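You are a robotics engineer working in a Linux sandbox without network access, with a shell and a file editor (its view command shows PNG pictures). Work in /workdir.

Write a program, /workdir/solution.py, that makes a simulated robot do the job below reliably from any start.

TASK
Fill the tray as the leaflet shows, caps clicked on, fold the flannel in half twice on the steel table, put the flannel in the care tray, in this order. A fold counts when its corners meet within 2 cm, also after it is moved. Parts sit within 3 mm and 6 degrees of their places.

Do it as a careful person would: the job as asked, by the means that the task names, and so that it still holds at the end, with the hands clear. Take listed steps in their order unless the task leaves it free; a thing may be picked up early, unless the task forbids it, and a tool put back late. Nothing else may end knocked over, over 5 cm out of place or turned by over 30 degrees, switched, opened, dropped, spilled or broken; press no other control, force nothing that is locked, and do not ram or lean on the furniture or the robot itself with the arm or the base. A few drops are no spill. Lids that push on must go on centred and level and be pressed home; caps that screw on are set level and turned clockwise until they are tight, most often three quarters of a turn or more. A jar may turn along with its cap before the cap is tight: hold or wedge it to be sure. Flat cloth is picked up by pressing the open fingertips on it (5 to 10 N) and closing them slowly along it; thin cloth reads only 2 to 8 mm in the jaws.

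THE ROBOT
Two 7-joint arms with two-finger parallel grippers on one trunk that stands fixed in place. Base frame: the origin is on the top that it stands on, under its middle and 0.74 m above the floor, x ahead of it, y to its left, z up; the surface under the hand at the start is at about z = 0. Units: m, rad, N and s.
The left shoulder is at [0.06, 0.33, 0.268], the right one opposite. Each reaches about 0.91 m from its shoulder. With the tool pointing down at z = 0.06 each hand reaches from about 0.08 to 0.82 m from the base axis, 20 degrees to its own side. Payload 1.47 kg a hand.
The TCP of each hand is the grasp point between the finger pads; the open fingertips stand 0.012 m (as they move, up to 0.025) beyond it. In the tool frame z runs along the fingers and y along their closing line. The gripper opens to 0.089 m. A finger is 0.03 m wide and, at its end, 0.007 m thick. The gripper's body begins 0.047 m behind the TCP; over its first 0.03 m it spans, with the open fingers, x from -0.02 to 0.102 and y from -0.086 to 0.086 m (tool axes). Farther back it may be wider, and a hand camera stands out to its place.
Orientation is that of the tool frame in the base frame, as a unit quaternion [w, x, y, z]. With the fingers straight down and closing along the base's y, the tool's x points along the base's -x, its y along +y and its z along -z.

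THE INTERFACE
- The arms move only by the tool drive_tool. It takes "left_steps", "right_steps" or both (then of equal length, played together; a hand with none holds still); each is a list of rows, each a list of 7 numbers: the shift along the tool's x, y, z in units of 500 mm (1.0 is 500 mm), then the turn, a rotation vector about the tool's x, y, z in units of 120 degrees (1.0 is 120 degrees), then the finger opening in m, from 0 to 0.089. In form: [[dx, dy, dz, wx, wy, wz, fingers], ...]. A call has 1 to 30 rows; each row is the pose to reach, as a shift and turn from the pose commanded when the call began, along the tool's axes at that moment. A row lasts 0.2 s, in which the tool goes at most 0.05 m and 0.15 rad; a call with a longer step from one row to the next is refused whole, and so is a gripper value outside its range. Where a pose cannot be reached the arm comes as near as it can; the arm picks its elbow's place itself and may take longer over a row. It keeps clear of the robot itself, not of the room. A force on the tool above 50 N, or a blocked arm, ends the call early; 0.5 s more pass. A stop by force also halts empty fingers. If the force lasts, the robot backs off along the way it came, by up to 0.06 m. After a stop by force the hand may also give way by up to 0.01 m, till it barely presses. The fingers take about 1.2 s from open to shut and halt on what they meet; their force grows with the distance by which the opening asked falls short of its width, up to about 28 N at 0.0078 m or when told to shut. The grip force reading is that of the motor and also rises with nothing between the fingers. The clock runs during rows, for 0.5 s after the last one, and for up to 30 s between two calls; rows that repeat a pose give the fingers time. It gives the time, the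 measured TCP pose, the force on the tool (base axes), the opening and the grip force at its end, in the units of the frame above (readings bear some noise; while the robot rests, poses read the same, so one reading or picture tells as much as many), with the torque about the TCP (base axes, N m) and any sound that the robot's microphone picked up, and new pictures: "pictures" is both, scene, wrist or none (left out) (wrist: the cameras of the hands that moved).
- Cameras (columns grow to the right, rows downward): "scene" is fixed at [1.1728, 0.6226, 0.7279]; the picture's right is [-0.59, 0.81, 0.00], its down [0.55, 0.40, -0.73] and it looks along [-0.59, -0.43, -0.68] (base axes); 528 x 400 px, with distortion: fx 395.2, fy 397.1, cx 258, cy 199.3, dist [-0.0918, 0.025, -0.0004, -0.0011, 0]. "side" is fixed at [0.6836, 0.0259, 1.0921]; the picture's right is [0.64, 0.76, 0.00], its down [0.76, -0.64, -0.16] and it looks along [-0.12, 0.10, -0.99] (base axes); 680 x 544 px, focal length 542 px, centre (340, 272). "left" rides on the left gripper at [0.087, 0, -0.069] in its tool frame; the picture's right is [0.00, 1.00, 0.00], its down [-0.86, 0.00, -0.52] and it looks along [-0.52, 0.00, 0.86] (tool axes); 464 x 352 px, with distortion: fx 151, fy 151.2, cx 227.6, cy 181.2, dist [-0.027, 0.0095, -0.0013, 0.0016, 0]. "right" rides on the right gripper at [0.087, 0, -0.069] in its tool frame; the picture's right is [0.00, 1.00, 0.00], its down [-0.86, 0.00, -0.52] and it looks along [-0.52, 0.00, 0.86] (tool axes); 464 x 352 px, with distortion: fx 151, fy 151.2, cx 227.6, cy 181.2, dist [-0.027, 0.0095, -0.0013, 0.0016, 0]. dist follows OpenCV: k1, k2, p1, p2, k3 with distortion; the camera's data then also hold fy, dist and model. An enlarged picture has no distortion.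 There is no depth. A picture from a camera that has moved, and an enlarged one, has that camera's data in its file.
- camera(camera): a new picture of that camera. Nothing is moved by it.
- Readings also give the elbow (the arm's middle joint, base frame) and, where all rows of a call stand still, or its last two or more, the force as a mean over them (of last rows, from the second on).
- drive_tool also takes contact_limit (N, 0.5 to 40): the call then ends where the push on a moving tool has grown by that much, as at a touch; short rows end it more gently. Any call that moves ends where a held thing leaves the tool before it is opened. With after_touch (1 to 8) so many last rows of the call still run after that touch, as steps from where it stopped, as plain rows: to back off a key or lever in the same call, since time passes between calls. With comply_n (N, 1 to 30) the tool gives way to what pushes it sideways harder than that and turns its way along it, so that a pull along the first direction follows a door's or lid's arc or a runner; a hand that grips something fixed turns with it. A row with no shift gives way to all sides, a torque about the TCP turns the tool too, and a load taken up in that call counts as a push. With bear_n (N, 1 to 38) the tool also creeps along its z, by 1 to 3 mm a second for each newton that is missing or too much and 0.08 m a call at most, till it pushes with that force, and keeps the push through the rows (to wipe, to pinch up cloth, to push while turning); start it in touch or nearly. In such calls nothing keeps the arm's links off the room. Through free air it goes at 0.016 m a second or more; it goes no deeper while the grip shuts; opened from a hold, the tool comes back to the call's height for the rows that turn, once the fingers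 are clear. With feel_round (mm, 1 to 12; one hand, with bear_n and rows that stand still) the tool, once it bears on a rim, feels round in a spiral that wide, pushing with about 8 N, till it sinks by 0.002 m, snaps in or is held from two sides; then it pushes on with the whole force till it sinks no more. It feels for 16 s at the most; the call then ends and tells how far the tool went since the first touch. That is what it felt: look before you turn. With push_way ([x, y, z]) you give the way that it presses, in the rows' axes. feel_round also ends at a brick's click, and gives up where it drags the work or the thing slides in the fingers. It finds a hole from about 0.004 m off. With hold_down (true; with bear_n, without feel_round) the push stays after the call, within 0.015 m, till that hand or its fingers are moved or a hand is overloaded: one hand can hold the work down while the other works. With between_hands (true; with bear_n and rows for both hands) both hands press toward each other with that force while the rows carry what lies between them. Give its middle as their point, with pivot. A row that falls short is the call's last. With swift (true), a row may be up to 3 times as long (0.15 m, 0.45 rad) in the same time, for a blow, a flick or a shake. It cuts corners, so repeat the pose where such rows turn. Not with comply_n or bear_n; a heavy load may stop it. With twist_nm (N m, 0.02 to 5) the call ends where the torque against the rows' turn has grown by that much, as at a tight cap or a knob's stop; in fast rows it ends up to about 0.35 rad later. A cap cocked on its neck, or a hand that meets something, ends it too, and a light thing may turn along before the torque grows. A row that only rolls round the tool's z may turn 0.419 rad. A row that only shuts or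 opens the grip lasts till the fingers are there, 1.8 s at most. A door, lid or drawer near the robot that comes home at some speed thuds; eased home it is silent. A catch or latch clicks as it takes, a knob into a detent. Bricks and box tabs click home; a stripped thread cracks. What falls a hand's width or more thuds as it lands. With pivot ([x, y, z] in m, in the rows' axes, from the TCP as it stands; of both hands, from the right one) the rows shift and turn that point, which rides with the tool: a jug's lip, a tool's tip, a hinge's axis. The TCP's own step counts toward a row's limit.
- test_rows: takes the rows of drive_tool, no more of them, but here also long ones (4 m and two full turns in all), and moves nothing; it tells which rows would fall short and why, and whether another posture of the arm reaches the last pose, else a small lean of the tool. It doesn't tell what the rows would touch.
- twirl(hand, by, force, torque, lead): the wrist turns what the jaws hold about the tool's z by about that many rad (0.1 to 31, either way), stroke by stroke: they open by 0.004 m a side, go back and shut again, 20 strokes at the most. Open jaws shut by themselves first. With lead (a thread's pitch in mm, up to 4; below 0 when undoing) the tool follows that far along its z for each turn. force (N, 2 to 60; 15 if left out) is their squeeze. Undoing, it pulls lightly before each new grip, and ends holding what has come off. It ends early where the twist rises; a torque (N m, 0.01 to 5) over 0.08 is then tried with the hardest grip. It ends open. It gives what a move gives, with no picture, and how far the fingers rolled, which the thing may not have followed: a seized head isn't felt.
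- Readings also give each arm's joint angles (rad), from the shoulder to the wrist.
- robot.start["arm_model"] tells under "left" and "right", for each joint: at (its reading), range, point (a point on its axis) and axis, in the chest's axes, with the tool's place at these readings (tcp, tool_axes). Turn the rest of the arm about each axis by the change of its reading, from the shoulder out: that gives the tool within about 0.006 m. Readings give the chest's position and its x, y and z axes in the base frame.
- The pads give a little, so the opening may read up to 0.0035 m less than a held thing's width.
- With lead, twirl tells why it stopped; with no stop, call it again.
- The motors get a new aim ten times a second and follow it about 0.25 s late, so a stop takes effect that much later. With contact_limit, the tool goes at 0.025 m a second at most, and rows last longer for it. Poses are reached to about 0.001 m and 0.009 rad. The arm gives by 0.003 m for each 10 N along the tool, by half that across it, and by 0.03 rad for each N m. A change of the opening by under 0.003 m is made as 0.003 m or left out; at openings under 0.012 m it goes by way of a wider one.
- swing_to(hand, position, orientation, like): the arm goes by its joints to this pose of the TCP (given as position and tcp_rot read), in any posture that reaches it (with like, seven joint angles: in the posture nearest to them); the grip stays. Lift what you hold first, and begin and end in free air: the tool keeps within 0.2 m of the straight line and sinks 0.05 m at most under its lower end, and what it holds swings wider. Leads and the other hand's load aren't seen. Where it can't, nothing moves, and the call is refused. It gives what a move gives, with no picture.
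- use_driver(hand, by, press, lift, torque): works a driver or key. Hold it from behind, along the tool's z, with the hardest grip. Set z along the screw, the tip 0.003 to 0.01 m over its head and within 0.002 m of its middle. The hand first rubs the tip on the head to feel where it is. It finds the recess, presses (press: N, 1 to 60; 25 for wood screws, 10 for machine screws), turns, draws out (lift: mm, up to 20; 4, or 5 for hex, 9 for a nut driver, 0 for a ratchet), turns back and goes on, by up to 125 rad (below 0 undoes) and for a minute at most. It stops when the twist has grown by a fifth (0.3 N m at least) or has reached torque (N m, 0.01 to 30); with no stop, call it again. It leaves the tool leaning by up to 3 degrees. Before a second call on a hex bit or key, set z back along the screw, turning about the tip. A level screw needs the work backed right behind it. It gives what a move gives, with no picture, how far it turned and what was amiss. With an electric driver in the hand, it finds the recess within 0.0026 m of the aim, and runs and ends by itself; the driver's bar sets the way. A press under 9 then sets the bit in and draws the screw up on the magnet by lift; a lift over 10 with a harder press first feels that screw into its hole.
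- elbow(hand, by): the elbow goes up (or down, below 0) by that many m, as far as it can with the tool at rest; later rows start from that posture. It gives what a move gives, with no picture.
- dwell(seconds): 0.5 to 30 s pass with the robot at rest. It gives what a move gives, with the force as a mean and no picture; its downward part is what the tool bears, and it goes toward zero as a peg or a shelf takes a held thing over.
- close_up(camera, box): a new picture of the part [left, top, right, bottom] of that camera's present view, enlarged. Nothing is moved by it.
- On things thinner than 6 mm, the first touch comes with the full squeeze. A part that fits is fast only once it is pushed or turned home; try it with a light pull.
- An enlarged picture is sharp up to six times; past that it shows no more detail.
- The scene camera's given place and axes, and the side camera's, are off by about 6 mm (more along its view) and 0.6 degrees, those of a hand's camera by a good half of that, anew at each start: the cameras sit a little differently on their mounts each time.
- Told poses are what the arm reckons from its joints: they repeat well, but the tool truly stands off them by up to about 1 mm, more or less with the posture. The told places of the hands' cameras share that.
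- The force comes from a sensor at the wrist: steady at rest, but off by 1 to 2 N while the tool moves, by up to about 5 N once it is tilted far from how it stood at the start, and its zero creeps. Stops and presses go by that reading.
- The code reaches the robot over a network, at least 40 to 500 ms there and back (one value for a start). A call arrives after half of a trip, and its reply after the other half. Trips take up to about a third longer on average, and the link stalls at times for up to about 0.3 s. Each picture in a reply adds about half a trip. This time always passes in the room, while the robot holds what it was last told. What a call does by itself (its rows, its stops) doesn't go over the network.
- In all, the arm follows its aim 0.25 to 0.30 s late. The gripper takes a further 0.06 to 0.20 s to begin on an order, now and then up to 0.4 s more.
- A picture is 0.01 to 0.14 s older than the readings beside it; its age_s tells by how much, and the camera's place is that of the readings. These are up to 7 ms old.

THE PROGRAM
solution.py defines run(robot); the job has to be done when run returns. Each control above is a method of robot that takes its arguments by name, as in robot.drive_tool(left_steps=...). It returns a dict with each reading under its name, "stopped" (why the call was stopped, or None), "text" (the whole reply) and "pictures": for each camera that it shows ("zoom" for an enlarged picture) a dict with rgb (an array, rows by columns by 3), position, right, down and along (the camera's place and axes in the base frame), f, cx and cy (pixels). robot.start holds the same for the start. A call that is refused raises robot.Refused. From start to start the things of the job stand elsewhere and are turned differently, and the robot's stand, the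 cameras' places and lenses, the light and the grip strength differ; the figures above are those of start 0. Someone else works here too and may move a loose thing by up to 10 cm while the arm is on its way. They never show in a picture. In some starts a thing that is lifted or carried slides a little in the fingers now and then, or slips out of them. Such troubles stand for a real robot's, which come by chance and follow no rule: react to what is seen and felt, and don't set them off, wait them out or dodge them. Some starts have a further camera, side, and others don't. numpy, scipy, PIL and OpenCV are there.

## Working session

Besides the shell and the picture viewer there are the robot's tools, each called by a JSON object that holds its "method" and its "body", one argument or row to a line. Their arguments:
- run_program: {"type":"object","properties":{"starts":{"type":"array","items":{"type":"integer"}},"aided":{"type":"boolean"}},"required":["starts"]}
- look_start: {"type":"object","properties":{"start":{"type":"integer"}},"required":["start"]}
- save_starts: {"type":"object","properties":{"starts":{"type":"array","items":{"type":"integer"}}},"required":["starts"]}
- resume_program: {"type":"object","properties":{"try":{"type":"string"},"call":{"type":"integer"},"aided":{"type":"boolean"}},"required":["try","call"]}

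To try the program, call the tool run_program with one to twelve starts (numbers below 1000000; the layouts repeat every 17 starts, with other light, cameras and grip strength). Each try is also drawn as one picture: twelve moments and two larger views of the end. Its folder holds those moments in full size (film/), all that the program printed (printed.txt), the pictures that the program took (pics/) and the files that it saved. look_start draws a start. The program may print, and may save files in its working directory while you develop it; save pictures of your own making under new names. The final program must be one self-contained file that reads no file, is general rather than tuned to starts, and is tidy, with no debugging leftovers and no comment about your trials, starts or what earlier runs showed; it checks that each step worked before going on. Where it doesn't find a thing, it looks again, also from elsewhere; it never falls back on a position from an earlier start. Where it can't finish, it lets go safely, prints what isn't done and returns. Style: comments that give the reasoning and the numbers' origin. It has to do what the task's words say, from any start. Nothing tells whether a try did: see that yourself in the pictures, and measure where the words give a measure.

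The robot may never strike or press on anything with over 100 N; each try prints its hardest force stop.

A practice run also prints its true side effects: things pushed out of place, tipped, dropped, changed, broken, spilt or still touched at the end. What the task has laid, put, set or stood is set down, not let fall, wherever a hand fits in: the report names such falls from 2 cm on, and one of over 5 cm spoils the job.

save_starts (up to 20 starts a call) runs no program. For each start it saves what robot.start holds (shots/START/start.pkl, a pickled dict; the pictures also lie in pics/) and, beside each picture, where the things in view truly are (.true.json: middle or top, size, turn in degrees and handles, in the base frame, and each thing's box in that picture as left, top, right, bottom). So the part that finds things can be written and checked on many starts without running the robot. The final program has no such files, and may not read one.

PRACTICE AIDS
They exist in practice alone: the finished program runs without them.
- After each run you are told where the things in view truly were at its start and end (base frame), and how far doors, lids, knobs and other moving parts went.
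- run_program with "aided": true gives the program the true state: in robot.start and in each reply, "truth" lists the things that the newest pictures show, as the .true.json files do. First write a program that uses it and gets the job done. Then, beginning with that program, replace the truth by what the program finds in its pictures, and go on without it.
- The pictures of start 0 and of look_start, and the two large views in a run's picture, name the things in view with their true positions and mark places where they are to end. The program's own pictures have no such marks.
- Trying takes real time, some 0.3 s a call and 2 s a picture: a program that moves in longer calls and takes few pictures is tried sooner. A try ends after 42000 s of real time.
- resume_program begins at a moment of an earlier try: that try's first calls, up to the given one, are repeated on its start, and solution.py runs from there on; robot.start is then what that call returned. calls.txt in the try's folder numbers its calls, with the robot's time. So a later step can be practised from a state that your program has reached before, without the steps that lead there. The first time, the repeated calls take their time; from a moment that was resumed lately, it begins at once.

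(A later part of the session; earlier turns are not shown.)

```bash
cd /workdir/w/src; cat g_shape.py z_run.py; sed -n 1,215p h_flannel.py
```

```text
# ---------------------------------------------------------------- the flannel's shape

SIDE = 0.3  # of the spread flannel's outline, as measured
STRIDE = 0.002
MEET = 0.0225  # the corners have to meet within 2 cm; in the pictures that reads 2.5 mm more
# By the number of folds: the outline's length and width, the least and most that a side may be over that,
# and how blunt a corner may be.  Corners that miss each other by 2 cm make a side 1 cm longer.
NEAT = {0: ((SIDE, SIDE), -0.012, 0.015, 0.009),
        1: ((SIDE, 0.148), -0.012, 0.016, 0.012),
        2: ((0.148, 0.148), -0.014, 0.02, 0.018)}


class Shape:
    """The flannel's outline on a level plane, as points that run round it to the left."""

    def __init__(self, view, image, xy, z):
        self.view = view
        steps = span(0.3, 0.001)
        cells = at_height(xy + grid(steps, steps).reshape(len(steps), -1, 2), z)
        shown = view.shows(cells)
        patch = largest_patch((view.sample(image, cells) > 0.5) & shown, 3)
        if patch.sum() < 1000:
            raise Trouble("the flannel is not to be seen")
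        self.whole = not (maximum_filter(patch, 7) & ~shown).any()
        contour = cv2.findContours(patch.astype(np.uint8), cv2.RETR_EXTERNAL, cv2.CHAIN_APPROX_NONE)[0][0]
        self.area = cv2.contourArea(contour) * 1e-6
        points = gaussian_filter(cells[contour[:, 0, 1], contour[:, 0, 0], :2], (1.5, 0), mode="wrap")
        lengths = np.cumsum(np.linalg.norm(points - np.roll(points, 1, 0), axis=1))
        self.points = np.transpose([np.interp(np.arange(0, lengths[-1], STRIDE), lengths, values, period=lengths[-1])
                                    for values in points.T])
        self.middle = (self.points.min(0) + self.points.max(0)) / 2

    def chords(self, reach):
        """From each point, the ways to the points this far back and ahead along the outline."""
        return [unit(np.roll(self.points, side * round(reach / STRIDE), 0) - self.points) for side in (1, -1)]

    def bend(self, reach):
        """How far the outline turns left at each point, taken over this reach."""
        back, ahead = self.chords(reach)
        return nearest_turn(heading(ahead.T) - heading(-back.T), 0)

    def inward(self, index):
        """The way that halves the corner at a point."""
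        back, ahead = self.chords(0.03)
        return heading(across(ahead[index] - back[index]))

    @cached_property
    def tips(self):
        """By its point's number, how much each tip looks like a true corner (1) and not like a fold's end."""
        bends = [self.bend(reach) for reach in (0.012, 0.025, 0.05)]
        likeness = np.mean([np.minimum(bend / rad(full), 1) for bend, full in zip(bends, (70, 80, 90))], 0)
        peaks = (bends[1] == maximum_filter(bends[1], 25, mode="wrap")) & (bends[1] > rad(35))
        return {index: likeness[index] for index in np.flatnonzero(peaks)}

    def run(self, first, second):
        """The numbers of the points from one to another."""
        return np.arange(first, first + (second - first) % len(self.points)) % len(self.points)

    def edge_likeness(self, first, second):
        """The outline from one corner to the next is as long as the flannel's side and has no notch: 0 at best."""
        run = self.run(first, second)
        notch = max(0, -self.bend(0.025)[run].min() - rad(15))
        return -abs(len(run) * STRIDE - SIDE) / 0.3 - 0.2 * notch

    def corners(self, yaw):
        """Where its four sides meet, round to the left from the hind right corner as seen along this heading."""
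        turn = nearest_turn(rad(cv2.minAreaRect(self.points.astype(np.float32))[2]), yaw, np.pi / 2)
        ends = np.argmax(self.points @ Frame(np.zeros(2), turn).to_base(SQUARE).T, 0)
        lines = []
        for first, second in zip(ends, np.roll(ends, -1)):
            side = self.points[np.append(self.run(first, second), [second] * 2)]
            dx, dy, x, y = cv2.fitLine(side.astype(np.float32), cv2.DIST_L1, 0, 1e-4, 1e-3).ravel()
            lines.append([-dy, dx, dy * x - dx * y])
        meets = np.cross(np.roll(lines, 1, 0), lines)
        return meets[:, :2] / np.where(meets[:, 2:] == 0, 1e-9, meets[:, 2:])

    def sides(self, yaw):
        corners = self.corners(yaw)
        return np.linalg.norm(np.roll(corners, -1, 0) - corners, axis=1)

    def is_folded(self, folds, yaw):
        """Whether it is the rectangle that so many neat folds make, the first of them along this heading."""
        size, least, most, blunt = NEAT[folds]
        excess = self.sides(yaw) - np.tile(size, 2)
        # A dog-ear shows as an outline that falls short of a corner.
        return least < excess.min() and excess.max() < most and cdist(self.corners(yaw), self.points).min(1).max() < blunt

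    def hem(self, corner, outward, aside, z, clear, least):
        """How far in from a corner the top layer ends: there the shadow under its edge begins."""
        inward, side = np.arange(0.075, -0.008, -0.0005), np.arange(0, 0.025, 0.001)
        shade, steps = np.log(self.view.rgb + 8).mean(2), 0
        for slant in span(0.2, 0.05):
            cells = corner - np.add.outer(inward, slant * side)[..., None] * outward - np.outer(clear + side, aside)
            steps = np.maximum(steps, np.abs(gaussian_filter(self.view.sample(shade, at_height(cells, z)).mean(1), 2, order=1)))
        first = np.argmax(np.append(steps[:-1] > least, True))
        return inward[first + steps[first:first + 8].argmax()]

    def mismatch(self, yaw, z, covered=()):
        """Of the twice folded flannel, how far the lower corners stand out from the top one, which is at this height."""
        corners = self.corners(yaw)
        outward = unit(corners[0] + corners[3] - corners[1] - corners[2])
        aside = across(outward)
        # The weave makes steps of 0.008 in the shade, the layer's end 0.04 and its side 0.02.
        short = self.hem(corners[0], outward, aside, z, 0.017, 0.022)
        narrow = self.hem(corners[0], aside, outward, z, short + 0.006, 0.014)
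        ways = (self.points - corners[0]) @ np.array([outward, aside]).T + [short, narrow]
        # The outline rounds the corners off by 1.5 mm.
        seen = np.linalg.norm(ways[(ways > [-0.003, -0.012]).all(1)], axis=1).max(initial=0) + 0.0015
        top = corners[0] - short * outward - narrow * aside
        return max([seen, *(np.linalg.norm(upper - lower) for upper in (top, corners[0]) for lower in covered)])


# ---------------------------------------------------------------- the job


def run(robot):
    arms, scene = Arms(robot), Scene()
    eyes, pilot = Eyes(arms), Pilot(arms, scene)
    scout = Scout(arms, eyes, scene, pilot)
    filler, folder = (worker(arms, eyes, scene, pilot, scout) for worker in (Filler, Folder))
    try:
        arms.move({"left": [[KEEP, KEEP, SURVEY_Z + 0.02, KEEP, KEEP, KEEP, WIDE]],
                   "right": [[KEEP, KEEP, ASIDE["right"][2], KEEP, KEEP, KEEP, KEEP]]})
        arms.move({"right": [ASIDE["right"]]})
        scout.take_stock()
        filler.fill()
        folder.fold_and_stow()
        print("Done: the tray is filled and the folded flannel lies in it.")
    except Trouble as trouble:
        undone = [f"placing the {part}" for part in PARTS if part not in scene.placed]
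        print(f"Stopped: {trouble}.  Not done: {', '.join(undone + ['folding and stowing the flannel'])}.")
        with suppress(Trouble):
            filler.free_hand() if filler.hold else folder.put_back()
        with suppress(Trouble):
            if filler.holding():
                # With no better place for it, the part is let down where it is.
                filler.sink(arms.position("left")[2], 3, 0.005)
                filler.let_go(WIDE)


# ---------------------------------------------------------------- the flannel

SITE_Y = 0.205  # from the table's edge to the middle of the spread flannel, which is short of the mast
HOVER_Z = 0.14
HANG_Z = 0.37  # here the flannel hangs free by two corners
SPAN = 0.115  # half the hands' distance at which its edge is still slack
LOOSE = 0.016  # the opening at which the fingers begin to let go
# Spreading: (way beyond the site, height).  The hem lands first and the rest is drawn out after it.
DRAW = ((0.195, HANG_Z), (0.165, 0.32), (-0.07, 0.08), (-0.13, 0.04))
# Folding: (way still to go, height).  The fingers hold it 0.1 m from the fold, and stay within that.
ARC = ((0.12, 0.115), (0.087, 0.115), (0.025, 0.072))
# Laying the folded flannel down: (way still to go, height).  It hangs 0.14 m below the TCP and must clear the bottles.
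DRAPE = ((0.12, 0.26), (0.125, 0.16), (0.115, 0.118), (0.045, 0.074))
STACK_Z = 0.022  # the top of the four layers
P = dict(askew=dict(left=0.014, right=-0.004), short=0.053, higher=0.003)


def level(xy, z, yaw, opening=0.0):
    """A pose with the fingers straight down."""
    return np.array([*xy, z, yaw, 0, 0, opening])


@dataclass
class Pinch:
    """How a hand takes cloth, or lets it go.

    One fingertip stays on the spot.  The other sweeps inward as the fingers shut, or back as they
    open, and the hand leans to keep that one lower by drop.  With no inward, both move alike.
    """
    spot: np.ndarray
    yaw: float
    opening: float
    inward: np.ndarray = field(default_factory=lambda: np.zeros(2))
    drop: float = 0.0
    least: float = 0.0  # the opening at which the spot lies midway between the fingertips

    def pose(self, z, opening=None):
        """The pose with the spot at this height."""
        opening = self.opening if opening is None else opening
        side = np.round(across(way(self.yaw)) @ self.inward)
        # Leaning by more than 22 degrees, the gripper's body would come down on the table.
        roll = side * np.arcsin(np.clip(self.drop / (opening + 0.007), -0.375, 0.375))
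        spot = tool_axes(self.yaw, 0, roll) @ [0, side * (self.least - opening) / 2, tip_length(opening)]
        return np.r_[at_height(self.spot, z) - spot, self.yaw, 0, roll, opening]

    def low(self):
        """The pose with the fingertips about to touch."""
        return self.pose(self.drop + 0.006)

    def holding(self, z):
        return np.r_[self.pose(z, self.least)[:6], 0]


class Folder:
    """Spreads the flannel out, folds it twice and lays it in the tray."""

    def __init__(self, arms, eyes, scene, pilot, scout):
        self.arms, self.eyes, self.scene, self.pilot, self.scout = arms, eyes, scene, pilot, scout
        self.xy = None  # where the flannel is expected
        self.yaw = None  # the heading along which it lies: from the open end to the second fold
        self.released = None  # where the fingers last let it go, which is on its top layer
        self.covered = []  # the lower corners' place, as seen before the second fold covered it
        self.tried = []  # pairs of tips that did not lead to a spread flannel
        self.taken = {}  # by hand, the pinch by which it holds the flannel

    def fold_and_stow(self):
        """Look, and take the step that fits; whatever is not a neat fold of our own is spread out anew."""
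        steps = (self.first_fold, self.second_fold, self.stow)
        self.yaw = self.scene.table.yaw
        done = lifts = setbacks = 0
        for _ in range(30):
            try:
                shape = self.look(min(done, 2))
                if done == 3 and self.is_stowed(shape):
                    return
                ready = next((folds for folds in range(min(done, 2), -1, -1) if self.is_ready(shape, folds)), None)
                if ready is not None and steps[ready](shape):
                    done, lifts = ready + 1, 0
                elif shape.area < 0.6 * SIDE ** 2 and (done or lifts % 3 == 2 or shape.is_folded(2, self.yaw)):
                    # Two hands would take all the layers at once, and lay them down as they are.
                    self.peel(shape, setbacks)
                    done = lifts = 0
                else:
                    done, lifts = 0, lifts + 1
                    self.spread(shape)
                setbacks = 0
            except Trouble as trouble:
                print(f"Setback with the flannel: {trouble}")
                self.put_back()
                setbacks += 1
                if setbacks > 5:
                    raise
        raise Trouble("the flannel does not come out neatly")

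    def is_ready(self, shape, folds):
        """Whether it has so many neat folds and lies on the table, about as it was laid."""
        yaw = self.scene.table.yaw
        corners = shape.corners(yaw)
        return (shape.is_folded(folds, yaw) and not self.scene.ground(shape.middle)
                and abs(nearest_turn(heading(corners[1] - corners[0]) - yaw, 0)) < rad(25)
                and (folds < 2 or shape.mismatch(yaw, STACK_Z, self.covered) < MEET))

    def is_stowed(self, shape):
        return (np.all(np.abs(self.scene.tray.to_own(shape.points) - [0, BAY_Y]) < BAY_HALF + 0.008)
                and shape.is_folded(2, self.yaw) and shape.mismatch(self.yaw, FLOOR_Z + STACK_Z) < MEET)

    def outline(self, xy, z, reach):
        """The flannel round a place, as the left camera sees it from where it is."""
        view = self.eyes.close(at_height(xy, z), reach)
        return Shape(view, view.cloth(self.scene.tray_tone), xy, z)

    def look(self, folds):
        """The whole flannel from above, with the right hand out of the way."""
        self.pilot.travel("right", ASIDE["right"])
        for _ in range(4):
            if self.xy is None:
                self.scene.find_cloth(self.scout.find_tray())
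                if not self.scene.heap.n:
                    continue
                self.xy = (self.scene.heap.mins + self.scene.heap.maxes) / 2
            xy, self.xy = self.xy, None
            self.pilot.travel("left", self.scout.station(xy, 0.22 if folds == 2 else 0.31, rad(15), WIDE))
            shape = self.outline(xy, 0.004 + 0.005 * folds, 0.17 if folds == 2 else 0.25)
            # Even in a heap, it covers over an eighth of its area.
            if shape.area > SIDE ** 2 / 8 or not shape.whole:
                self.xy = shape.middle
            if shape.area > SIDE ** 2 / 8 and (shape.whole or np.linalg.norm(shape.middle - xy) < 0.015):
                return shape
        raise Trouble("it is not to be seen whole")

    def corner(self, expected, outward, aside):
        """A corner as seen from close by; outward and aside are the ways out over its two edges."""
        x, y = np.array([outward, aside]) @ (self.outline(expected, 0.008, 0.075).points - expected).T
        end = x[(np.abs(y + 0.028) < 0.013) & (np.abs(x - 0.01) < 0.045)]
        side = y[(np.abs(x - np.median(end) + 0.018) < 0.01) & (np.abs(y) < 0.03)] if len(end) else end
        if min(len(end), len(side)) < 4:
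            raise Trouble("its corner is not where it was")
        return expected + np.median(end) * outward + np.median(side) * aside

    def gap(self, paths):
        """The least room that the hands have at these poses, to each other and to the things; -1 if out of reach."""
        gaps = []
        if len(paths) == 2:
            # The left hand waits over its pinch while the right one comes.
            left, right = (np.r_[paths[hand][0][:2], 0.125, paths[hand][0][3:]] for hand in HANDS)
            gaps += [self.pilot.apart({"left": left, "right": right + share * (ASIDE["right"] - right)}) for share in (0.1, 0.25, 0.5)]
        for poses in zip(*paths.values()):
            poses = dict(zip(paths, poses))
            for hand, pose in poses.items():
                axes = tool_axes(*pose[3:6])
                if abs(pose[3] - azimuth(hand, pose)) > WRIST_TURN or not reachable(hand, pose[:3], axes):
                    return -1
                gaps.append(self.scene.room(pose[:3] + hand_points(pose[6]) @ axes.T, self.scene.others(), False))
            gaps.append(self.pilot.apart({**ASIDE, **poses}))
        return min(gaps)

    def hover(self, pinches, paths):
        """Bring the hands over their pinches; paths are what is to follow."""
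        if "left" not in pinches:
            self.pilot.travel("left", ASIDE["left"], HOVER_Z)
        for hand, pinch in pinches.items():
            self.pilot.travel(hand, pinch.pose(0.1), HOVER_Z, [pinch.low(), *paths[hand]])

    def take(self, pinches, paths, force, least):
        """Press the open fingertips on the cloth, shut them slowly and go to the first pose of the paths."""
        arms = self.arms
        arms.move({hand: [pinch.pose(0.055)] for hand, pinch in pinches.items()})
        arms.move({hand: [pinch.low()] for hand, pinch in pinches.items()}, step=0.005, contact_limit=5)
        arms.move({hand: [np.full(7, KEEP)] * 5 for hand in pinches}, bear_n=force)
        heights = {hand: arms.position(hand)[2] - pinch.pose(0)[2] for hand, pinch in pinches.items()}
        self.taken = pinches
        # Shut faster than 4 mm a row, the fingertips slide over the cloth.
        openings = np.r_[np.arange(max(pinch.opening for pinch in pinches.values()), 0, -0.004)[1:], 0, 0]
        for _ in range(3):
            try:
                arms.move({hand: [pinch.pose(heights[hand], opening) for opening in openings]
                           for hand, pinch in pinches.items()}, bear_n=force)
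                break
            except Slip:
                # A crease that flattens between the pads passes for that; they are not shut yet.
                openings = openings[openings < max(map(arms.width, pinches)) + 1e-6]
        # The four layers read 0.016.
        if max(map(arms.width, pinches)) > 0.03:
            self.taken = {}
            raise Trouble("the fingers met something hard")
        arms.move({hand: path[:1] for hand, path in paths.items()}, 0.025)
        if min(map(arms.width, pinches)) < least:
            raise Trouble("the fingers did not get it")

    def lay(self, pinches, z):
        """Open one finger only, so that the end in the fingers falls out flat after it."""
        self.taken, self.released = {}, pinches["left"].spot
        self.arms.fingers(list(pinches), LOOSE)
        self.arms.move({hand: [pinch.pose(z, opening) for opening in np.r_[np.linspace(LOOSE, pinch.opening, 8)[1:], pinch.opening]]
                        for hand, pinch in pinches.items()})
        self.rise(pinches)

    def rise(self, hands):
        self.arms.move({hand: [[KEEP, KEEP, max(self.arms.position(hand)[2], 0.11), *[KEEP] * 4]] for hand in hands}, 0.025)

    def put_back(self):
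        """After a setback, let down what is still held, and leave the hands open and clear."""
        arms = self.arms
        holding = {hand: pinch for hand, pinch in self.taken.items() if arms.width(hand) > 0.001}
        self.taken = {}
        for hand in set(HANDS) - set(holding):
            arms.fingers([hand], max(arms.opening[hand], 0.05))
            self.pilot.travel(hand, ASIDE[hand]) if holding else self.rise([hand])
        if len(holding) == 1:
            (hand, pinch), = holding.items()
            # From high up it is laid out at the site, where it cannot slide off the table.
            if arms.position(hand)[2] > 0.13:
                return self.draw([hand], 0.0)
```

```bash
cd /workdir/w/src; sed -n 216,460p h_flannel.py
```

```text
            arms.move({hand: [level(pinch.spot, KEEP, pinch.yaw)]}, 0.025)
        if holding:
            arms.move({hand: [level([KEEP, KEEP], 0.055, KEEP)] for hand in holding}, 0.025, contact_limit=8)
            arms.fingers(list(holding), 0.05)
            self.rise(holding)

    # ---- spreading

    def site(self):
        """Where to spread it: 2.5 cm short of the tray, and no farther out than the right hand reaches well."""
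        table = self.scene.table
        nearest = table.to_own(self.scene.tray.to_base(SQUARE * TRAY_HALF))[:, 0].min()
        return Frame(table.to_base([min(nearest - SIDE / 2 - 0.025, 0.24), SITE_Y]), table.yaw)

    def hanging(self, hand, span, beyond, z):
        """The pose in which a hand holds its corner of the edge that is laid nearest to the table's edge."""
        site, side = self.site(), 1 if hand == "left" else -1
        return level(site.to_base([side * span, beyond]), z, site.yaw - rad(90 + 45 * side))

    def plan_lift(self, tips, opening=0.06):
        """Pinches for these tips (place and inward heading, by hand) and paths that hang the flannel up, or None."""
        ends = {hand: self.hanging(hand, SPAN * (len(tips) - 1), 0.15, HANG_Z) for hand in tips}
        middle = np.mean([xy for xy, _ in tips.values()], 0)
        turn = 0.0
        if len(tips) == 2:
            # Turned farther than this, the arms would cross.
            turn = nearest_turn(self.scene.table.yaw - heading(tips["left"][0] - tips["right"][0]), rad(-45))
            if not rad(-140) < turn < rad(50):
                return None
        # Shut along the line that halves a corner, the fingers get the very corner.
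        for skew, inset in ((0, 0.015), (20, 0.015), (-20, 0.015), (40, 0.015), (-40, 0.015), (0, 0.035)):
            pinches, paths = {}, {}
            for hand, (xy, inward) in tips.items():
                side, end = 1 if hand == "left" else -1, ends[hand]
                yaw = nearest_turn(inward + side * rad(90 + skew), end[3] - turn, np.pi * len(tips))
                pinches[hand] = pinch = Pinch(xy + inset * way(inward), yaw, opening)
                # The hands go round each other, not past each other.
                spoke, goal = pinch.spot - middle, np.mean([pose[:2] for pose in ends.values()], 0)
                paths[hand] = [level(middle + share * (goal - middle) + way(heading(spoke) + share * turn)
                                     * np.interp(share, [0, 0.6], [np.linalg.norm(spoke), SPAN * (len(tips) - 1)]),
                                     z, yaw + share * (end[3] - yaw))
                               for share, z in ((0, 0.09), (0, 0.2), (0.25, 0.29), (0.5, 0.34), (0.75, HANG_Z))] + [end]
            # A wall of the tray must not stand between the fingers.
            swept = [pinch.spot + np.outer(span(opening / 2, 0.002), across(way(pinch.yaw))) for pinch in pinches.values()]
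            if (self.scene.tray.distance(at_height(swept, 0.02)).min() > 0.005
                    and self.gap({hand: [pinches[hand].low(), *paths[hand]] for hand in tips}) > 0):
                return pinches, paths
        return None

    def choose_tips(self, shape):
        """The tips that are likeliest the two ends of one edge; now and then one tip, which shakes up what lies double."""
        options = [(likeness - 1.5, {hand: index}) for index, likeness in shape.tips.items() for hand in HANDS]
        for right in shape.tips:
            for left in shape.tips:
                places = shape.points[[right, left]]
                if np.linalg.norm(places[1] - places[0]) > 0.16:
                    options.append((shape.tips[right] + shape.tips[left] + shape.edge_likeness(right, left),
                                    {"right": right, "left": left}))

        def merit(option):
            places = shape.points[list(option[1].values())]
            return option[0] - sum(len(old) == len(places) and np.abs(old - places).max() < 0.04 for old in self.tried)

        for _, choice in sorted(options, key=merit, reverse=True):
            tips = {hand: (shape.points[index], shape.inward(index)) for hand, index in choice.items()}
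            if self.plan_lift(tips):
                self.tried.append(shape.points[list(choice.values())])
                return tips
        raise Trouble("there is no room to take it")

    def from_above(self, xy, inward):
        """A tip as seen from straight above, where its unknown height does not shift it."""
        self.pilot.travel("left", self.scout.station(xy, 0.17, rad(15), WIDE))
        shape = self.outline(xy, 0.004, 0.11)
        near = [(likeness - np.linalg.norm(shape.points[index] - xy) / 0.05, index) for index, likeness in shape.tips.items()]
        merit, index = best(near + [(0, None)])
        return (shape.points[index], shape.inward(index)) if merit > 0 else (xy, inward)

    def spread(self, shape):
        """Hang it up by two corners, and draw it out over the table."""
        tips = self.choose_tips(shape)
        plan = self.plan_lift({hand: self.from_above(*tip) for hand, tip in tips.items()}) or self.plan_lift(tips)
        self.draw_out(*plan, 7)
        # If it has not opened, the same edge would only bring the same again.
        self.tried.append(self.site().to_base(SQUARE[:2] * SIDE / 2))

    def peel(self, shape, misses):
        """Hang it up by a narrow pinch in its top layer alone, a little wider after each miss; it then falls open."""
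        near = shape.middle if self.released is None else self.released
        for index in sorted(shape.tips, key=lambda index: np.linalg.norm(shape.points[index] - near)):
            inward = shape.inward(index)
            for hand in HANDS:
                plan = self.plan_lift({hand: (shape.points[index] + 0.045 * way(inward), inward)}, 0.04 + 0.005 * misses)
                if plan:
                    self.tried = []
                    return self.draw_out(*plan, 6 + misses)
        raise Trouble("there is no room to take it")

    def draw_out(self, pinches, paths, force):
        arms, span = self.arms, 0.0
        self.hover(pinches, {hand: path + [self.hanging(hand, SPAN, *DRAW[-1])] for hand, path in paths.items()})
        self.take(pinches, paths, force, 0.0012)
        arms.move({hand: path[1:] for hand, path in paths.items()}, 0.035)
        if len(pinches) == 2:
            arms.move({hand: [self.hanging(hand, SPAN + 0.02, 0.15, HANG_Z)] for hand in pinches}, 0.005, contact_limit=2)
            span = np.linalg.norm(arms.position("left") - arms.position("right")) / 2 - 0.003
        self.draw(list(pinches), span)

    def draw(self, hands, span):
        """Lay down what hangs from these hands."""
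        self.xy = self.site().xy
        self.arms.move({hand: [self.hanging(hand, span, *point) for point in DRAW] for hand in hands}, 0.035)
        self.taken, self.released = {}, self.arms.position(hands[0])[:2]
        self.arms.fingers(hands, 0.05)
        self.rise(hands)

    # ---- folding

    def arc(self, pinch, landing, z, higher=0.0):
        """The path that carries what a pinch takes over to where it is let go."""
        ahead = unit(landing.spot - pinch.spot)
        return [level(pinch.spot + 0.03 * ahead, 0.055, pinch.yaw),
                *(level(landing.spot - back * ahead, height + higher, pinch.yaw) for back, height in ARC), landing.holding(z)]

    def first_fold(self, shape):
        """Each hand takes a far corner to the corner at the table's edge; tells whether there was room for that."""
        corners = shape.corners(self.scene.table.yaw)
        # The second fold will push the inner layer out by pi times its thickness, 23 mm.
        # Laid slack and a little askew, it stands out by less, and alike at both its ends.
        askew = {hand: shift * unit(corners[0] - corners[1]) for hand, shift in P["askew"].items()}
        for turn, inset in grid([np.pi, 0], [0.04, 0.055]):
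            pinches, landings = {}, {}
            for hand, order in (("left", [2, 1, 3, 0]), ("right", [3, 0, 2, 1])):
                start, end, other_start, other_end = corners[order]
                ahead, inward = unit(end - start), unit(other_start - start)
                # The right hand may have to take it farther from the corner, to clear the mast.
                within = inset if hand == "right" else 0.04
                spot = start + within * inward + 0.046 * ahead
                yaw = nearest_turn(heading(across(ahead)), heading(inward) + turn * (hand == "left"), np.pi)
                pinches[hand] = Pinch(spot, nearest_turn(yaw, azimuth(hand, spot)), 0.05, ahead)
                # The lower half is drawn along by some 3 mm.
                landings[hand] = Pinch(end + within * unit(other_end - end) - (0.048 if hand == "left" else 0.04) * ahead + askew[hand],
                                       pinches[hand].yaw, 0.075, -ahead, least=LOOSE)
            paths = {hand: self.arc(pinches[hand], landings[hand], 0.017) for hand in HANDS}
            if self.gap({hand: [pinches[hand].low(), *paths[hand], landings[hand].pose(0.017)] for hand in HANDS}) > -0.001:
                break
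        else:
            return False
        self.hover(pinches, paths)
        self.take(pinches, paths, 7, 0.002)
        self.arms.move({hand: path[1:] for hand, path in paths.items()}, 0.025)
        self.lay(landings, 0.017)
        self.xy = [0.375, 0.375, 0.125, 0.125] @ corners
        return True

    def second_fold(self, shape):
        """The left hand takes both layers at the end by the tray to the other end; tells whether there was room."""
        corners = shape.corners(self.scene.table.yaw)
        ahead = unit(corners[0] + corners[3] - corners[1] - corners[2])
        aside = across(ahead)
        yaw = nearest_turn(heading(aside), azimuth("left", shape.middle))
        # The open end needs room from the right arm's foot, so it must not come to lie far behind the mast.
        pull = np.clip(0.035 - self.scene.table.to_own(corners[0])[0], 0, 0.05)

        def plan(start, end, higher=P["higher"]):
            pinch = Pinch(start + 0.055 * ahead - 0.07 * aside, yaw, 0.06, ahead, 0.005)
            # The outer layer is to end 10 mm short, and the pinch draws the corners in by 4 mm.
            landing = Pinch(end - P["short"] * ahead - 0.072 * aside, yaw, 0.075, -ahead, least=LOOSE)
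            path = self.arc(pinch, landing, 0.029, higher)
            if pull > 0.01:
                # Lifted straight up, the strip slides toward the hand.
                path[0] = level(pinch.spot, 0.065 + 1.5 * pull, yaw)
            return pinch, landing, path

        # The stiff fold draws the lower half along, by 10 to 30 mm.
        start, end = corners[1], corners[0] + (0.02 - 1.3 * pull) * ahead
        pinch, landing, path = plan(start, end)
        if self.gap({"left": [pinch.low(), *path, landing.pose(0.029)]}) < -0.003:
            return False
        self.hover({"left": pinch}, {"left": path})
        start = self.corner(start, -ahead, aside)
        pinch, landing, path = plan(start, end)
        self.take({"left": pinch}, {"left": path}, 9, 0.004)
        self.arms.move({"left": path[1:]}, 0.025)
        higher = P["higher"]
        for _ in range(3):
            aim, end = end, self.corner(end, ahead, aside)
            # Pulled on at this height, the whole stack would slide.  A higher arc rolls the fold on instead.
            lack = (end - aim) @ ahead
            higher += lack / 2
            _, landing, path = plan(start, end, higher)
            self.arms.move({"left": path[2 if lack > 0.007 else -1:]}, 0.025 if lack > 0.007 else 0.01)
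            if lack <= 0.007:
                break
        self.covered = [self.corner(end, ahead, aside)]
        self.lay({"left": landing}, 0.029)
        self.xy = end - 0.075 * (ahead + aside)
        return True

    # ---- into the tray

    def plan_stow(self, corner, outward):
        """The pinch at the open end of the folded flannel, the path into the bay and the landing there."""
        tray, aside = self.scene.tray, across(outward)
        spot = corner - 0.052 * outward - 0.06 * aside
        # The outer fingertip runs on the table, below the four layers, and scoops their ends up together.
        pinch = Pinch(spot, nearest_turn(heading(aside), azimuth("left", spot)), 0.056, -outward, 0.011)
        z, options = FLOOR_Z + 0.014, []
        for quarter in range(4):
            drawn = way(tray.yaw + quarter * np.pi / 2)
            end = tray.to_base([0, BAY_Y]) + 0.022 * drawn + 0.015 * across(drawn)
            landing = Pinch(end, nearest_turn(heading(across(drawn)), azimuth("left", end)), 0.064, -drawn, 0.008, LOOSE)
            path = [level(spot - back * outward, height, pinch.yaw) for back, height in ((0.025, 0.075), (0.07, 0.175), (0.1, 0.26))]
            path += [level(end - back * drawn, height, landing.yaw) for back, height in DRAPE] + [landing.holding(z)]
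            gap = self.gap({"left": [pinch.low(), *path, landing.pose(z)]})
            # The bay is 3 cm longer along the row of sockets.
            options.append((min(gap, 0.012) - 0.003 * (quarter % 2) - 0.0003 * abs(landing.yaw - pinch.yaw), path, landing))
        gap, path, landing = best(options)
        return (pinch, path, landing) if gap > -0.005 else None

    def stow(self, shape):
        """Tells whether there was room for it."""
        scene = self.scene
        self.pilot.travel("left", self.scout.station(scene.tray.xy, 0.24))
        if not self.scout.follow_tray(self.eyes.close(at_height(scene.tray.xy, DECK_Z), 0.18)):
            self.scout.find_tray()
        corners = shape.corners(scene.table.yaw)
        outward = unit(corners[0] + corners[3] - corners[1] - corners[2])
        plan = self.plan_stow(corners[0], outward)
        if plan:
            self.hover({"left": plan[0]}, {"left": plan[1]})
            plan = self.plan_stow(self.corner(corners[0], outward, across(outward)), outward)
        if not plan:
            return False
        pinch, path, landing = plan
        self.covered = []
        self.take({"left": pinch}, {"left": path}, 10, 0.008)
        self.arms.move({"left": path[1:]}, 0.025)
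        self.lay({"left": landing}, FLOOR_Z + 0.014)
        self.xy, self.yaw = scene.tray.to_base([0, BAY_Y]), heading(landing.inward)
        return True
```

```bash
cd /workdir/w; cat build.py dev.py x4.py mkkeys.py st.py sq.sh vs.py f2.py ed.py; ls ../runs/019_start691 | head -30
```

```text
import sys,glob
src=''.join(open(f).read() for f in sorted(glob.glob('/workdir/w/src/*.py')))
for d in sys.argv[1:]: src+='\n\n'+open(f'/workdir/w/{d}.py').read()
open('/workdir/solution.py','w').write(src); compile(src,'s','exec'); print(len(src.splitlines()),'lines')
import pickle,traceback,builtins
np.set_printoptions(precision=3,suppress=True,linewidth=250)
LOG=open('log.txt','w'); DATA=[]; TRUTH={}; ST={'n':0,'tag':[],'arms':None,'shots':0}
def log(*a): LOG.write(f"[{ST['n']} {ST['arms'].now['t'] if ST['arms'] else 0:.0f}] "+' '.join(str(x) for x in a)+'\n'); LOG.flush()
def print(*a): log('PRINT',*a); builtins.print(*[str(x)[:150] for x in a])
NAME={('orange','bottle'):'antiseptic spray bottle',('blue','bottle'):'mouth drops bottle',('white','bottle'):'wound gel jar',('yellow','bottle'):'wound powder shaker',('red','bottle'):'swab tube'}
def tname(p): return NAME.get((p.colour,p.kind),str(p))
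mm=lambda x:np.round(np.array(x)*1e3).astype(int).tolist()
_call=Arms.call
def call(self,control,**kw):
    ST['arms']=self; ST['n']+=1
    if self.now['t']>CAP: raise RuntimeError('time cap')
    try: r=_call(self,control,**kw)
    except Refusal as e: log('REFUSED',control,str(e)[:150]); raise
    for t in r.get('truth') or []:
        o=TRUTH.get(t['name'])
        if o and 'centre' in t and t['name'] not in('flannel',ST.get('cur')) and np.linalg.norm(np.array(t['centre'])-o['centre'])>.004: log('   MOVED',t['name'],o['centre'],t['centre'])
        TRUTH[t['name']]=t
    st=r.get('stopped')
    if (st and 'as much as was asked' not in st) or r.get('heard') or control=='swing_to' or 'feel_round' in kw: log('   ',ST['tag'][-1:],control,'feel'*('feel_round' in kw),st and st[:150],r.get('heard',''))
    if 'short' in r.get('text',''): log('   SHORT',ST['tag'][-1:],[l[:200] for l in r['text'].splitlines() if 'short' in l][:1])
    return r
Arms.call=call
_view=Eyes.view
def view(self,picture):
    v=_view(self,picture)
    if picture['rgb'] is not self.arms.robot.start['pictures']['left']['rgb']:
        DATA.append(dict(n=ST['n'],tag='/'.join(ST['tag']),cur=ST.get('cur'),pic=dict(picture,rgb=cv2.imencode('.png',picture['rgb'])[1]),tool=v.tool,mount=self.mount,truth=dict(TRUTH)))
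    return v
Eyes.view=view
def wrap(cls,name,after=None,before=None):
    f=getattr(cls,name)
    def g(s,*a,**k):
        ST['tag'].append(name)
        try:
            before and before(s,*a); o=f(s,*a,**k); after and after(s,o,*a); return o
        finally: ST['tag'].pop()
    setattr(cls,name,g)
def err(p):
    t=TRUTH.get(tname(p)); return mm(p.middle-t['centre']) if t else '?'
def cloth(scene):
    t=TRUTH.get('flannel')
    return (mm(scene.table.to_own(t['own_corners'])),t['lies_open'],t['top_z']) if t else ''
def shot(s,tag,C,r=.2):
    if not SHOTS: return
    c=s.arms.robot.start['pictures']['scene']; d=np.array(C)-c['position']; z=d@c['along']; x=np.array([d@c['right'],d@c['down']])/z*c['f']+[c['cx'],c['cy']]; h=min(r/z*c['f'],199)*np.array([1.32,1]); x=np.clip(x,h,np.array([528,400])-h)
    p=s.arms.call('close_up',camera='scene',box=np.r_[x-h,x+h].astype(int).tolist())['pictures']['zoom']; cv2.imwrite(f"v_{ST['shots']:02d}_{tag}.png",p['rgb'][...,::-1]); ST['shots']+=1; log(' shot',tag,*cloth(s.scene))
SHOTS=True; CAP=900
def dump(s):
    sc=s.scene; fr=lambda f:(f.xy,f.yaw)
    pickle.dump(dict(table=fr(sc.table),tray=fr(sc.tray),leaflet=fr(sc.leaflet),mount=s.eyes.mount,xy=getattr(s,'xy',None),tried=getattr(s,'tried',[]),opening=s.arms.opening,placed=[str(p) for p in sc.placed],
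        start={k:(v if k!='pictures' else {c:dict(p,rgb=np.zeros((1,1,3))+0*np.zeros(1) if 0 else p['rgb'].shape) for c,p in v.items()}) for k,v in s.arms.robot.start.items() if k not in('truth','text')},now={k:v for k,v in s.arms.now.items() if k not in('truth','text','pictures','arm_model')}),open(f"state_{ST['n']}.pkl",'wb'))
for n in('survey','calibrate','find_tray','search'): wrap(Scout,n)
for n in('pick','insert','set_down','nudge'): wrap(Filler,n,before=lambda s,*a,n=n:n in('set_down','nudge') and log(' ',n))
wrap(Scout,'sort_out',lambda s,o,*a:log('sort_out',{k:err(p) for k,p in s.scene.loose.items() if not p.upright or err(p)=='?' or np.abs(err(p)).max()>4},'missing',[str(p) for p in PARTS if str(p) not in s.scene.loose and str(p) not in map(str,s.scene.placed)]))
wrap(Scout,'inspect',lambda s,o,p:log('  inspect',p,err(p),'->',o and (o.axis,err(o))))
wrap(Scout,'take_stock',lambda s,o:log('stock table',s.scene.table,'tray',mm(s.scene.tray.xy-TRUTH['care tray']['centre'][:2]) if TRUTH else '','mount',s.eyes.mount*1e3))
wrap(Filler,'bring',lambda s,o,p,*a:log('placed',p,err(s.scene.seat(p))),lambda s,p,*a:ST.update(cur=tname(p)))
wrap(Filler,'confirm',lambda s,o,p,*a:err(o)!='?' and np.abs(err(o)).max()>2 and log('  confirm',p,err(o)))
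wrap(Filler,'check_hold',lambda s,o,*a:log('  hold',err(s.carried()),'tilt',np.degrees(np.arccos(s.carried().axis[2])).round(1)))
wrap(Filler,'is_home',lambda s,o,p,*a:o or log('  not home',p))
wrap(Filler,'press',lambda s,o,p:log('  press',o))
wrap(Folder,'look',lambda s,o,f:(log('look',f,o.whole,'sides',mm(o.sides(s.scene.table.yaw)),'at',mm(s.scene.table.to_own(o.corners(s.scene.table.yaw))),'blunt',mm(cdist(o.corners(s.scene.table.yaw),o.points).min(1)),'area %.2f'%(o.area/.09),'mis',f==2 and mm(o.mismatch(s.yaw if s.scene.ground(o.middle) else s.scene.table.yaw,STACK_Z+s.scene.ground(o.middle))),*([gaps(s)] if gaps(s) else ['truth',*cloth(s.scene)])),dump(s)),lambda s,f:dump(s))
wrap(Folder,'choose_tips',lambda s,o,sh:log(' tips',{h:(mm(s.scene.table.to_own(xy)),round(np.degrees(a-s.scene.table.yaw))) for h,(xy,a) in o.items()}))
wrap(Folder,'from_above',lambda s,o,xy,a:log(' above',mm(s.scene.table.to_own(o[0])),round(np.degrees(o[1]-s.scene.table.yaw))))
wrap(Folder,'take',lambda s,o,p,*a:log(' take',ST['tag'][-2:-1],{h:(s.arms.width(h),mm(s.scene.table.to_own(s.arms.position(h))),s.arms.now[h+'_force'][2]) for h in p}))
def gaps(s):
    "corner offsets from the bottom corner, in the frame (outward, aside) of the stack or the table"
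    t=TRUTH.get('flannel')
    if not t: return ''
    k=s.scene.table.to_own(t['own_corners'])
    if cdist(k[:,:2],k[:,:2]).max()<.08:
        o=unit(k[:,:2].mean(0)-s.scene.table.to_own(t['centre'])[:2]); o=way(nearest_turn(heading(o)-np.pi/4,0)); o=way(nearest_turn(s.scene.tray.yaw-s.scene.table.yaw if s.scene.ground(t['centre'][:2]) else 0,heading(o),np.pi/2))
        k=k[ST['order']][[2,1,0,3]] if 'order' in ST else k[np.argsort(k[:,2])]; d=k[1:]-k[0]
        return f"STACK {mm(np.c_[d[:,:2]@o,d[:,:2]@across(o),d[:,2]])} max {mm(cdist(k[:,:2],k[:,:2]).max())} base {mm(k[0])}"
    if 'order' in ST and t['lies_open']<.6: k=k[ST['order']]; return f"STRIP {mm(np.array([k[0]-k[3],k[1]-k[2]])*[-1,-1,1])} base {mm(k[2])}"
    return ''
def order(s):
    if 'flannel' in TRUTH: c=s.scene.table.to_own(TRUTH['flannel']['own_corners'])[:,:2]; ST['order']=np.roll(np.argmax((c-c.mean(0))@SQUARE.T,0),2)
wrap(Folder,'lay',lambda s,o,ps,z:(shot(s,'laid',[*np.mean([p.spot for p in ps.values()],0),0],.2 if len(ps)>1 else .15),log(' RES',ST['tag'][-2:-1],gaps(s))),
     lambda s,ps,z:(log(' lay',{h:(s.arms.width(h),mm(s.scene.table.to_own(s.arms.position(h)))) for h in ps}),len(ps)==1 and shot(s,'over',s.arms.position('left')*[1,1,0],.15)))
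wrap(Folder,'put_back',before=lambda s:(log(' put_back',list(s.taken),[s.arms.width(h) for h in HANDS]),shot(s,'setback',[*s.site().xy,.1],.3)))
wrap(Folder,'corner',lambda s,o,e,*a:log(' corner',mm(s.scene.table.to_own(e)),'->',mm(s.scene.table.to_own(o))))
wrap(Folder,'draw_out',lambda s,o,p,*a:shot(s,'drawn',[*s.site().xy,0],.28))
wrap(Folder,'first_fold',before=lambda s,*a:order(s))
for n in('spread','peel','first_fold','second_fold','stow'): wrap(Folder,n,before=lambda s,*a,n=n:log(n))
_run=run
def run(robot):
    for t in robot.start.get('truth') or []: TRUTH[t['name']]=t
    try: globals().get('setup',lambda r:0)(robot); _run(robot)
    except Exception: print('CRASH',traceback.format_exc()[-140:]); log(traceback.format_exc())
    finally: log('END'); pickle.dump(DATA,open('data.pkl','wb'))
CAP=560
def xkey(robot): f=robot.start['pictures']['scene']['f']+1e3*robot.start['left_position'][0]; return list(XK).index(min(XK,key=lambda s:abs(XK[s]-f)))
def setup(robot):
    i=xkey(robot); P.update(askew=dict(zip(HANDS,[(.010,.009),(.014,.003),(.016,-.002)][i%3])),peel=[(.03,4),(.02,4),(.03,2),(.04,6)][i%4]); log('VAR',i,P)
    Filler.fill=lambda s:None
    _st=Folder.is_stowed; n=[0]
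    def st(s,sh): n[0]+=1; o=_st(s,sh); log('stowed',o); return o and n[0]>1
    Folder.is_stowed=st
import pickle,sys
D={int(s):pickle.load(open(f'/workdir/shots/{s}/start.pkl','rb')) for s in sys.argv[1:]}
open('/workdir/w/xk.py','w').write('XK='+str({s:float(d['pictures']['scene']['f']+1e3*d['left_position'][0]) for s,d in D.items()})+'\n')
from d11 import *
class Rob:
    class Refused(Exception): pass
def state(run,s,n):
    S=pickle.load(open(f'/workdir/runs/{run}_start{s}/state_{n}.pkl','rb')); r=Rob(); r.start=S['start']; arms=Arms(r); arms.now=S['now']; sc=Scene()
    sc.table=Frame(*S['table']); sc.tray=Tray(*S['tray']); sc.leaflet=Leaflet(*S['leaflet']); pi=Pilot(arms,sc); sc.placed=[p for p in PARTS if str(p) in S['placed']]
    return Folder(arms,None,sc,pi,None)
class Sh:
    def __init__(s,c): s.c=c; s.middle=c.mean(0)
    def corners(s,y): return s.c
# usage: sq.sh RUN START...   one line per try
r=$1; shift
for s in "$@"; do echo "== $s $(grep VAR /workdir/runs/${r}_start$s/log.txt | sed 's/.*VAR//; s/.short.*//' | tr -d "' ")"
sed -n '/ look /,$p' /workdir/runs/${r}_start$s/log.txt | grep " RES\| look \|stowed\|\] peel\|\] spread\|PRINT Set" | sed 's/np.float64//g; s/, /,/g' | sed -E "s/^\[[0-9]+ [0-9]+\] *//; s/look 0 .*area ([0-9.]+).*/a\1/; s/look 1 \w+ sides (\[[^]]*\]).*/l1\1/; s/look 2 \w+ sides (\[[^]]*\]).* mis ([0-9]+).*/l2\1 m\2/; s/ base \[([-0-9]+),.*/ u\1/; s/RES \[.([a-z_]+).\] *(STRIP|STACK)?/\1/; s/first_fold/F1/; s/second_fold/F2/; s/PRINT Setback with the flannel: /!/; s/stopped in row ([0-9]+) \((.).*left the tool.*/slip\2\1/; s/the fingers did not get it/miss/; s/the arm does not get there/reach/" | uniq | head -${N:-30} | tr '\n' '|'; echo; done
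import sys,glob,cv2,numpy as np; sys.path.insert(0,'/workdir/w'); from dat import sheet
run,starts,tags=sys.argv[1],sys.argv[2].split(','),sys.argv[3].split(','); ims=[]
for s in starts:
    for t in tags:
        f=sorted(glob.glob(f'/workdir/runs/{run}_start{s}/v_*{t}.png')); im=cv2.imread(f[0])[...,::-1].copy() if f else np.zeros((400,528,3),np.uint8)
        cv2.putText(im,s+' '+t,(5,22),0,.8,(255,255,0),2); ims.append(im)
sheet(ims,int(sys.argv[5]) if len(sys.argv)>5 else len(tags),'/tmp/a.png',float(sys.argv[4]) if len(sys.argv)>4 else .6)
import re,glob,sys,numpy as np
for f in sorted(glob.glob(f'/workdir/runs/{sys.argv[1]}*/log.txt')):
    L=open(f).read().splitlines(); 
    for i,l in enumerate(L):
        if l.endswith('] second_fold'):
            out=[]; c=[]
            for m in L[i+1:i+16]:
                if ' corner ' in m: c.append(re.sub(r'.*-> ','',m).replace(' ','') if len(c)!=1 else re.sub(r'.* corner ','',m).replace(' ',''))
                if ' lay ' in m: t=eval(re.search(r"\((.*)\)",m).group(1))
                if ' RES ' in m:
                    s=np.array(eval(re.search(r'STACK (\[\[.*\]\])',m).group(1))); b=np.array(eval(m.split('base')[1]))
                    print(f.split('start')[1][:4],*c[1:],'w',t[0],'tcp',t[1][:2],'c2',b[:2],'c3-c2',s[2,:2],'tcp-c3',(t[1]-b)[:2]+s[2,:2]); break
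def sub(f,a,b,n=1):
    import glob; f=glob.glob('/workdir/w/src/'+f+'*')[0]
    s=open(f).read(); assert s.count(a)==n,(f,a,s.count(a)); open(f,'w').write(s.replace(a,b))
calls.txt
data.pkl
film
film.png
log.txt
pics
printed.txt
solution.py
v_00_setback.png
```

```bash
cd /workdir; cut -c1-220 runs/019_start691/log.txt | tail -40; N=60 bash w/sq.sh 019 681 682 683 685 687 688 690 693 694 696
```

```text
[140 282]     ['insert'] drive_tool  stopped in row 14 (left hand): the held thing left the tool; the commanded pose is now the measured one thud, thud
[140 282] PRINT Setback with the blue cap: stopped in row 14 (left hand): the held thing left the tool; the commanded pose is now the measured one
[141 283]     [] drive_tool  None thud
[156 300] sort_out {} missing ['blue cap']
[157 306]     ['pick'] swing_to  None 
[164 320]   hold [0, 0, 0] tilt 0.4
[175 340]     ['press'] drive_tool  None snap
[176 341]   press True
[176 341] placed white cap [-2, 0, 0]
[183 354]   hold [-1, 0, 0] tilt 0.4
[194 374]     ['press'] drive_tool  None snap
[195 375]   press True
[195 375] placed yellow cap [-3, 0, 0]
[202 390]   hold [0, 0, 0] tilt 0.2
[213 410]     ['press'] drive_tool  None snap
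[214 411]   press True
[214 411] placed red cap [-1, 0, 0]
[216 414]   not home blue cap
[232 431] sort_out {} missing ['blue cap']
[244 445] sort_out {} missing ['blue cap']
[244 445] PRINT Setback with the blue cap: it is not to be seen
[260 464] sort_out {} missing ['blue cap']
[262 471]   not home blue cap
[278 488] sort_out {} missing ['blue cap']
[290 502] sort_out {} missing ['blue cap']
[290 502] PRINT Setback with the blue cap: it is not to be seen
[306 521] sort_out {} missing ['blue cap']
[308 527]   not home blue cap
[324 546] sort_out {} missing ['blue cap']
[336 559] sort_out {} missing ['blue cap']
[336 559] PRINT Setback with the blue cap: it is not to be seen
[352 578] sort_out {} missing ['blue cap']
[354 585]   not home blue cap
[370 603] sort_out {} missing ['blue cap']
[382 617] sort_out {} missing ['blue cap']
[382 617] PRINT Setback with the blue cap: it is not to be seen
[382 617] PRINT Stopped: the blue cap could not be placed.  Not done: placing the blue cap, folding and stowing the flannel.
[382 617]  put_back [] [0.0888, 0.0608]
[383 617]  shot setback [[74, 231, 3], [170, 267, 3], [292, 330, 21], [157, 108, 3]] 0.38 0.051
[387 624] END
== 681 
a0.35|spread|a0.99|F1 [[11,-1,14],[-1,1,19]] u93|l1[290,145,302,149]|F2 [[-1,4,7],[4,-4,11],[-9,-4,26]] max 13 u75|l2[149,152,146,148] m18|stow [[-5,9,8],[-2,1,16],[-19,5,28]] max 20 u510|l2[153,155,150,151] m22|
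== 682 
a0.38|spread|a0.99|F1 [[12,5,8],[-6,6,19]] u23|l1[287,147,304,152]|peel|a0.52|spread|a0.99|F1 [[18,5,4],[-4,4,10]] u20|l1[290,145,302,148]|F2 [[-4,4,5],[8,1,14],[2,-6,19]] max 13 u17|l2[148,150,149,148] m13|stow [[3,8,5],[13,3,11],[4,-2,20]] max 13 u414|l2[155,152,148,155] m14|
== 683 
a0.34|spread|a0.99|F1 [[15,5,9],[-6,3,15]] u94|l1[289,145,302,150]|F2 [[-7,6,4],[1,1,10],[-3,-4,21]] max 11 u81|l2[142,153,145,151] m13|stow [[6,3,5],[16,-5,5],[9,-2,21]] max 17 u648|l2[146,148,154,163] m14|
== 685 
a0.25|spread|a0.97|spread|a1.00|F1 [[19,9,10],[-5,-2,14]] u100|l1[292,147,303,146]|F2 [[-4,1,6],[1,2,12],[-11,1,26]] max 11 u69|l2[150,151,148,150] m17|stow [[7,-1,5],[12,1,11],[-4,2,27]] max 16 u484|l2[160,154,149,154] m20|
== 687 
a0.24|spread|a0.94|spread|a0.95|spread|a0.47|spread|a0.87|spread|a0.50|peel|!slipl9|a0.39|peel|a0.36|spread|a0.45|spread|a0.99|F1 [[14,-6,12],[-8,-9,16]] u96|l1[290,150,301,147]|
== 688 
a0.23|spread|a0.98|F1 [[21,1,10],[-9,-4,12]] u89|l1[291,148,297,145]|F2 [[-9,-1,5],[3,-3,7],[6,-2,13]] max 16 u71|l2[147,155,150,150] m13|stow [[-1,-3,5],[10,-3,7],[14,-4,12]] max 16 u653|l2[150,148,153,164] m14|
== 690 
a0.36|spread|a0.98|F1 [[9,3,7],[-6,10,11]] u92|l1[289,144,304,153]|F2 [[-6,11,6],[-6,9,13],[-20,8,20]] max 22 u59|l2[148,151,149,148] m21|stow [[-4,13,4],[-3,7,13],[-18,10,20]] max 21 u662|l2[152,153,152,153] m21|
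== 693 
a0.37|spread|a0.99|F1 [[16,1,7],[-1,-3,18]] u33|l1[291,147,302,146]|F2 [[-3,0,6],[3,-6,11],[-8,-6,20]] max 11 u14|l2[147,151,147,149] m18|stow [[-5,2,6],[0,-4,11],[-13,-2,19]] max 13 u419|l2[151,151,148,156] m20|
== 694 
a0.23|spread|a0.98|F1 [[18,4,4],[-13,6,14]] u95|l1[290,145,303,151]|peel|a0.41|spread|a0.58|spread|a0.71|spread|a0.42|spread|!slipl15|a0.40|spread|
== 696 
a0.24|spread|a0.89|spread|a0.99|F1 [[15,5,14],[-2,-2,10]] u98|l1[293,147,302,145]|F2 [[-1,-1,9],[4,-4,16],[-8,-1,28]] max 13 u69|l2[155,151,146,151] m17|stow [[9,-7,7],[13,-15,14],[0,-13,27]] max 20 u660|l2[143,159,162,153] m19|
```

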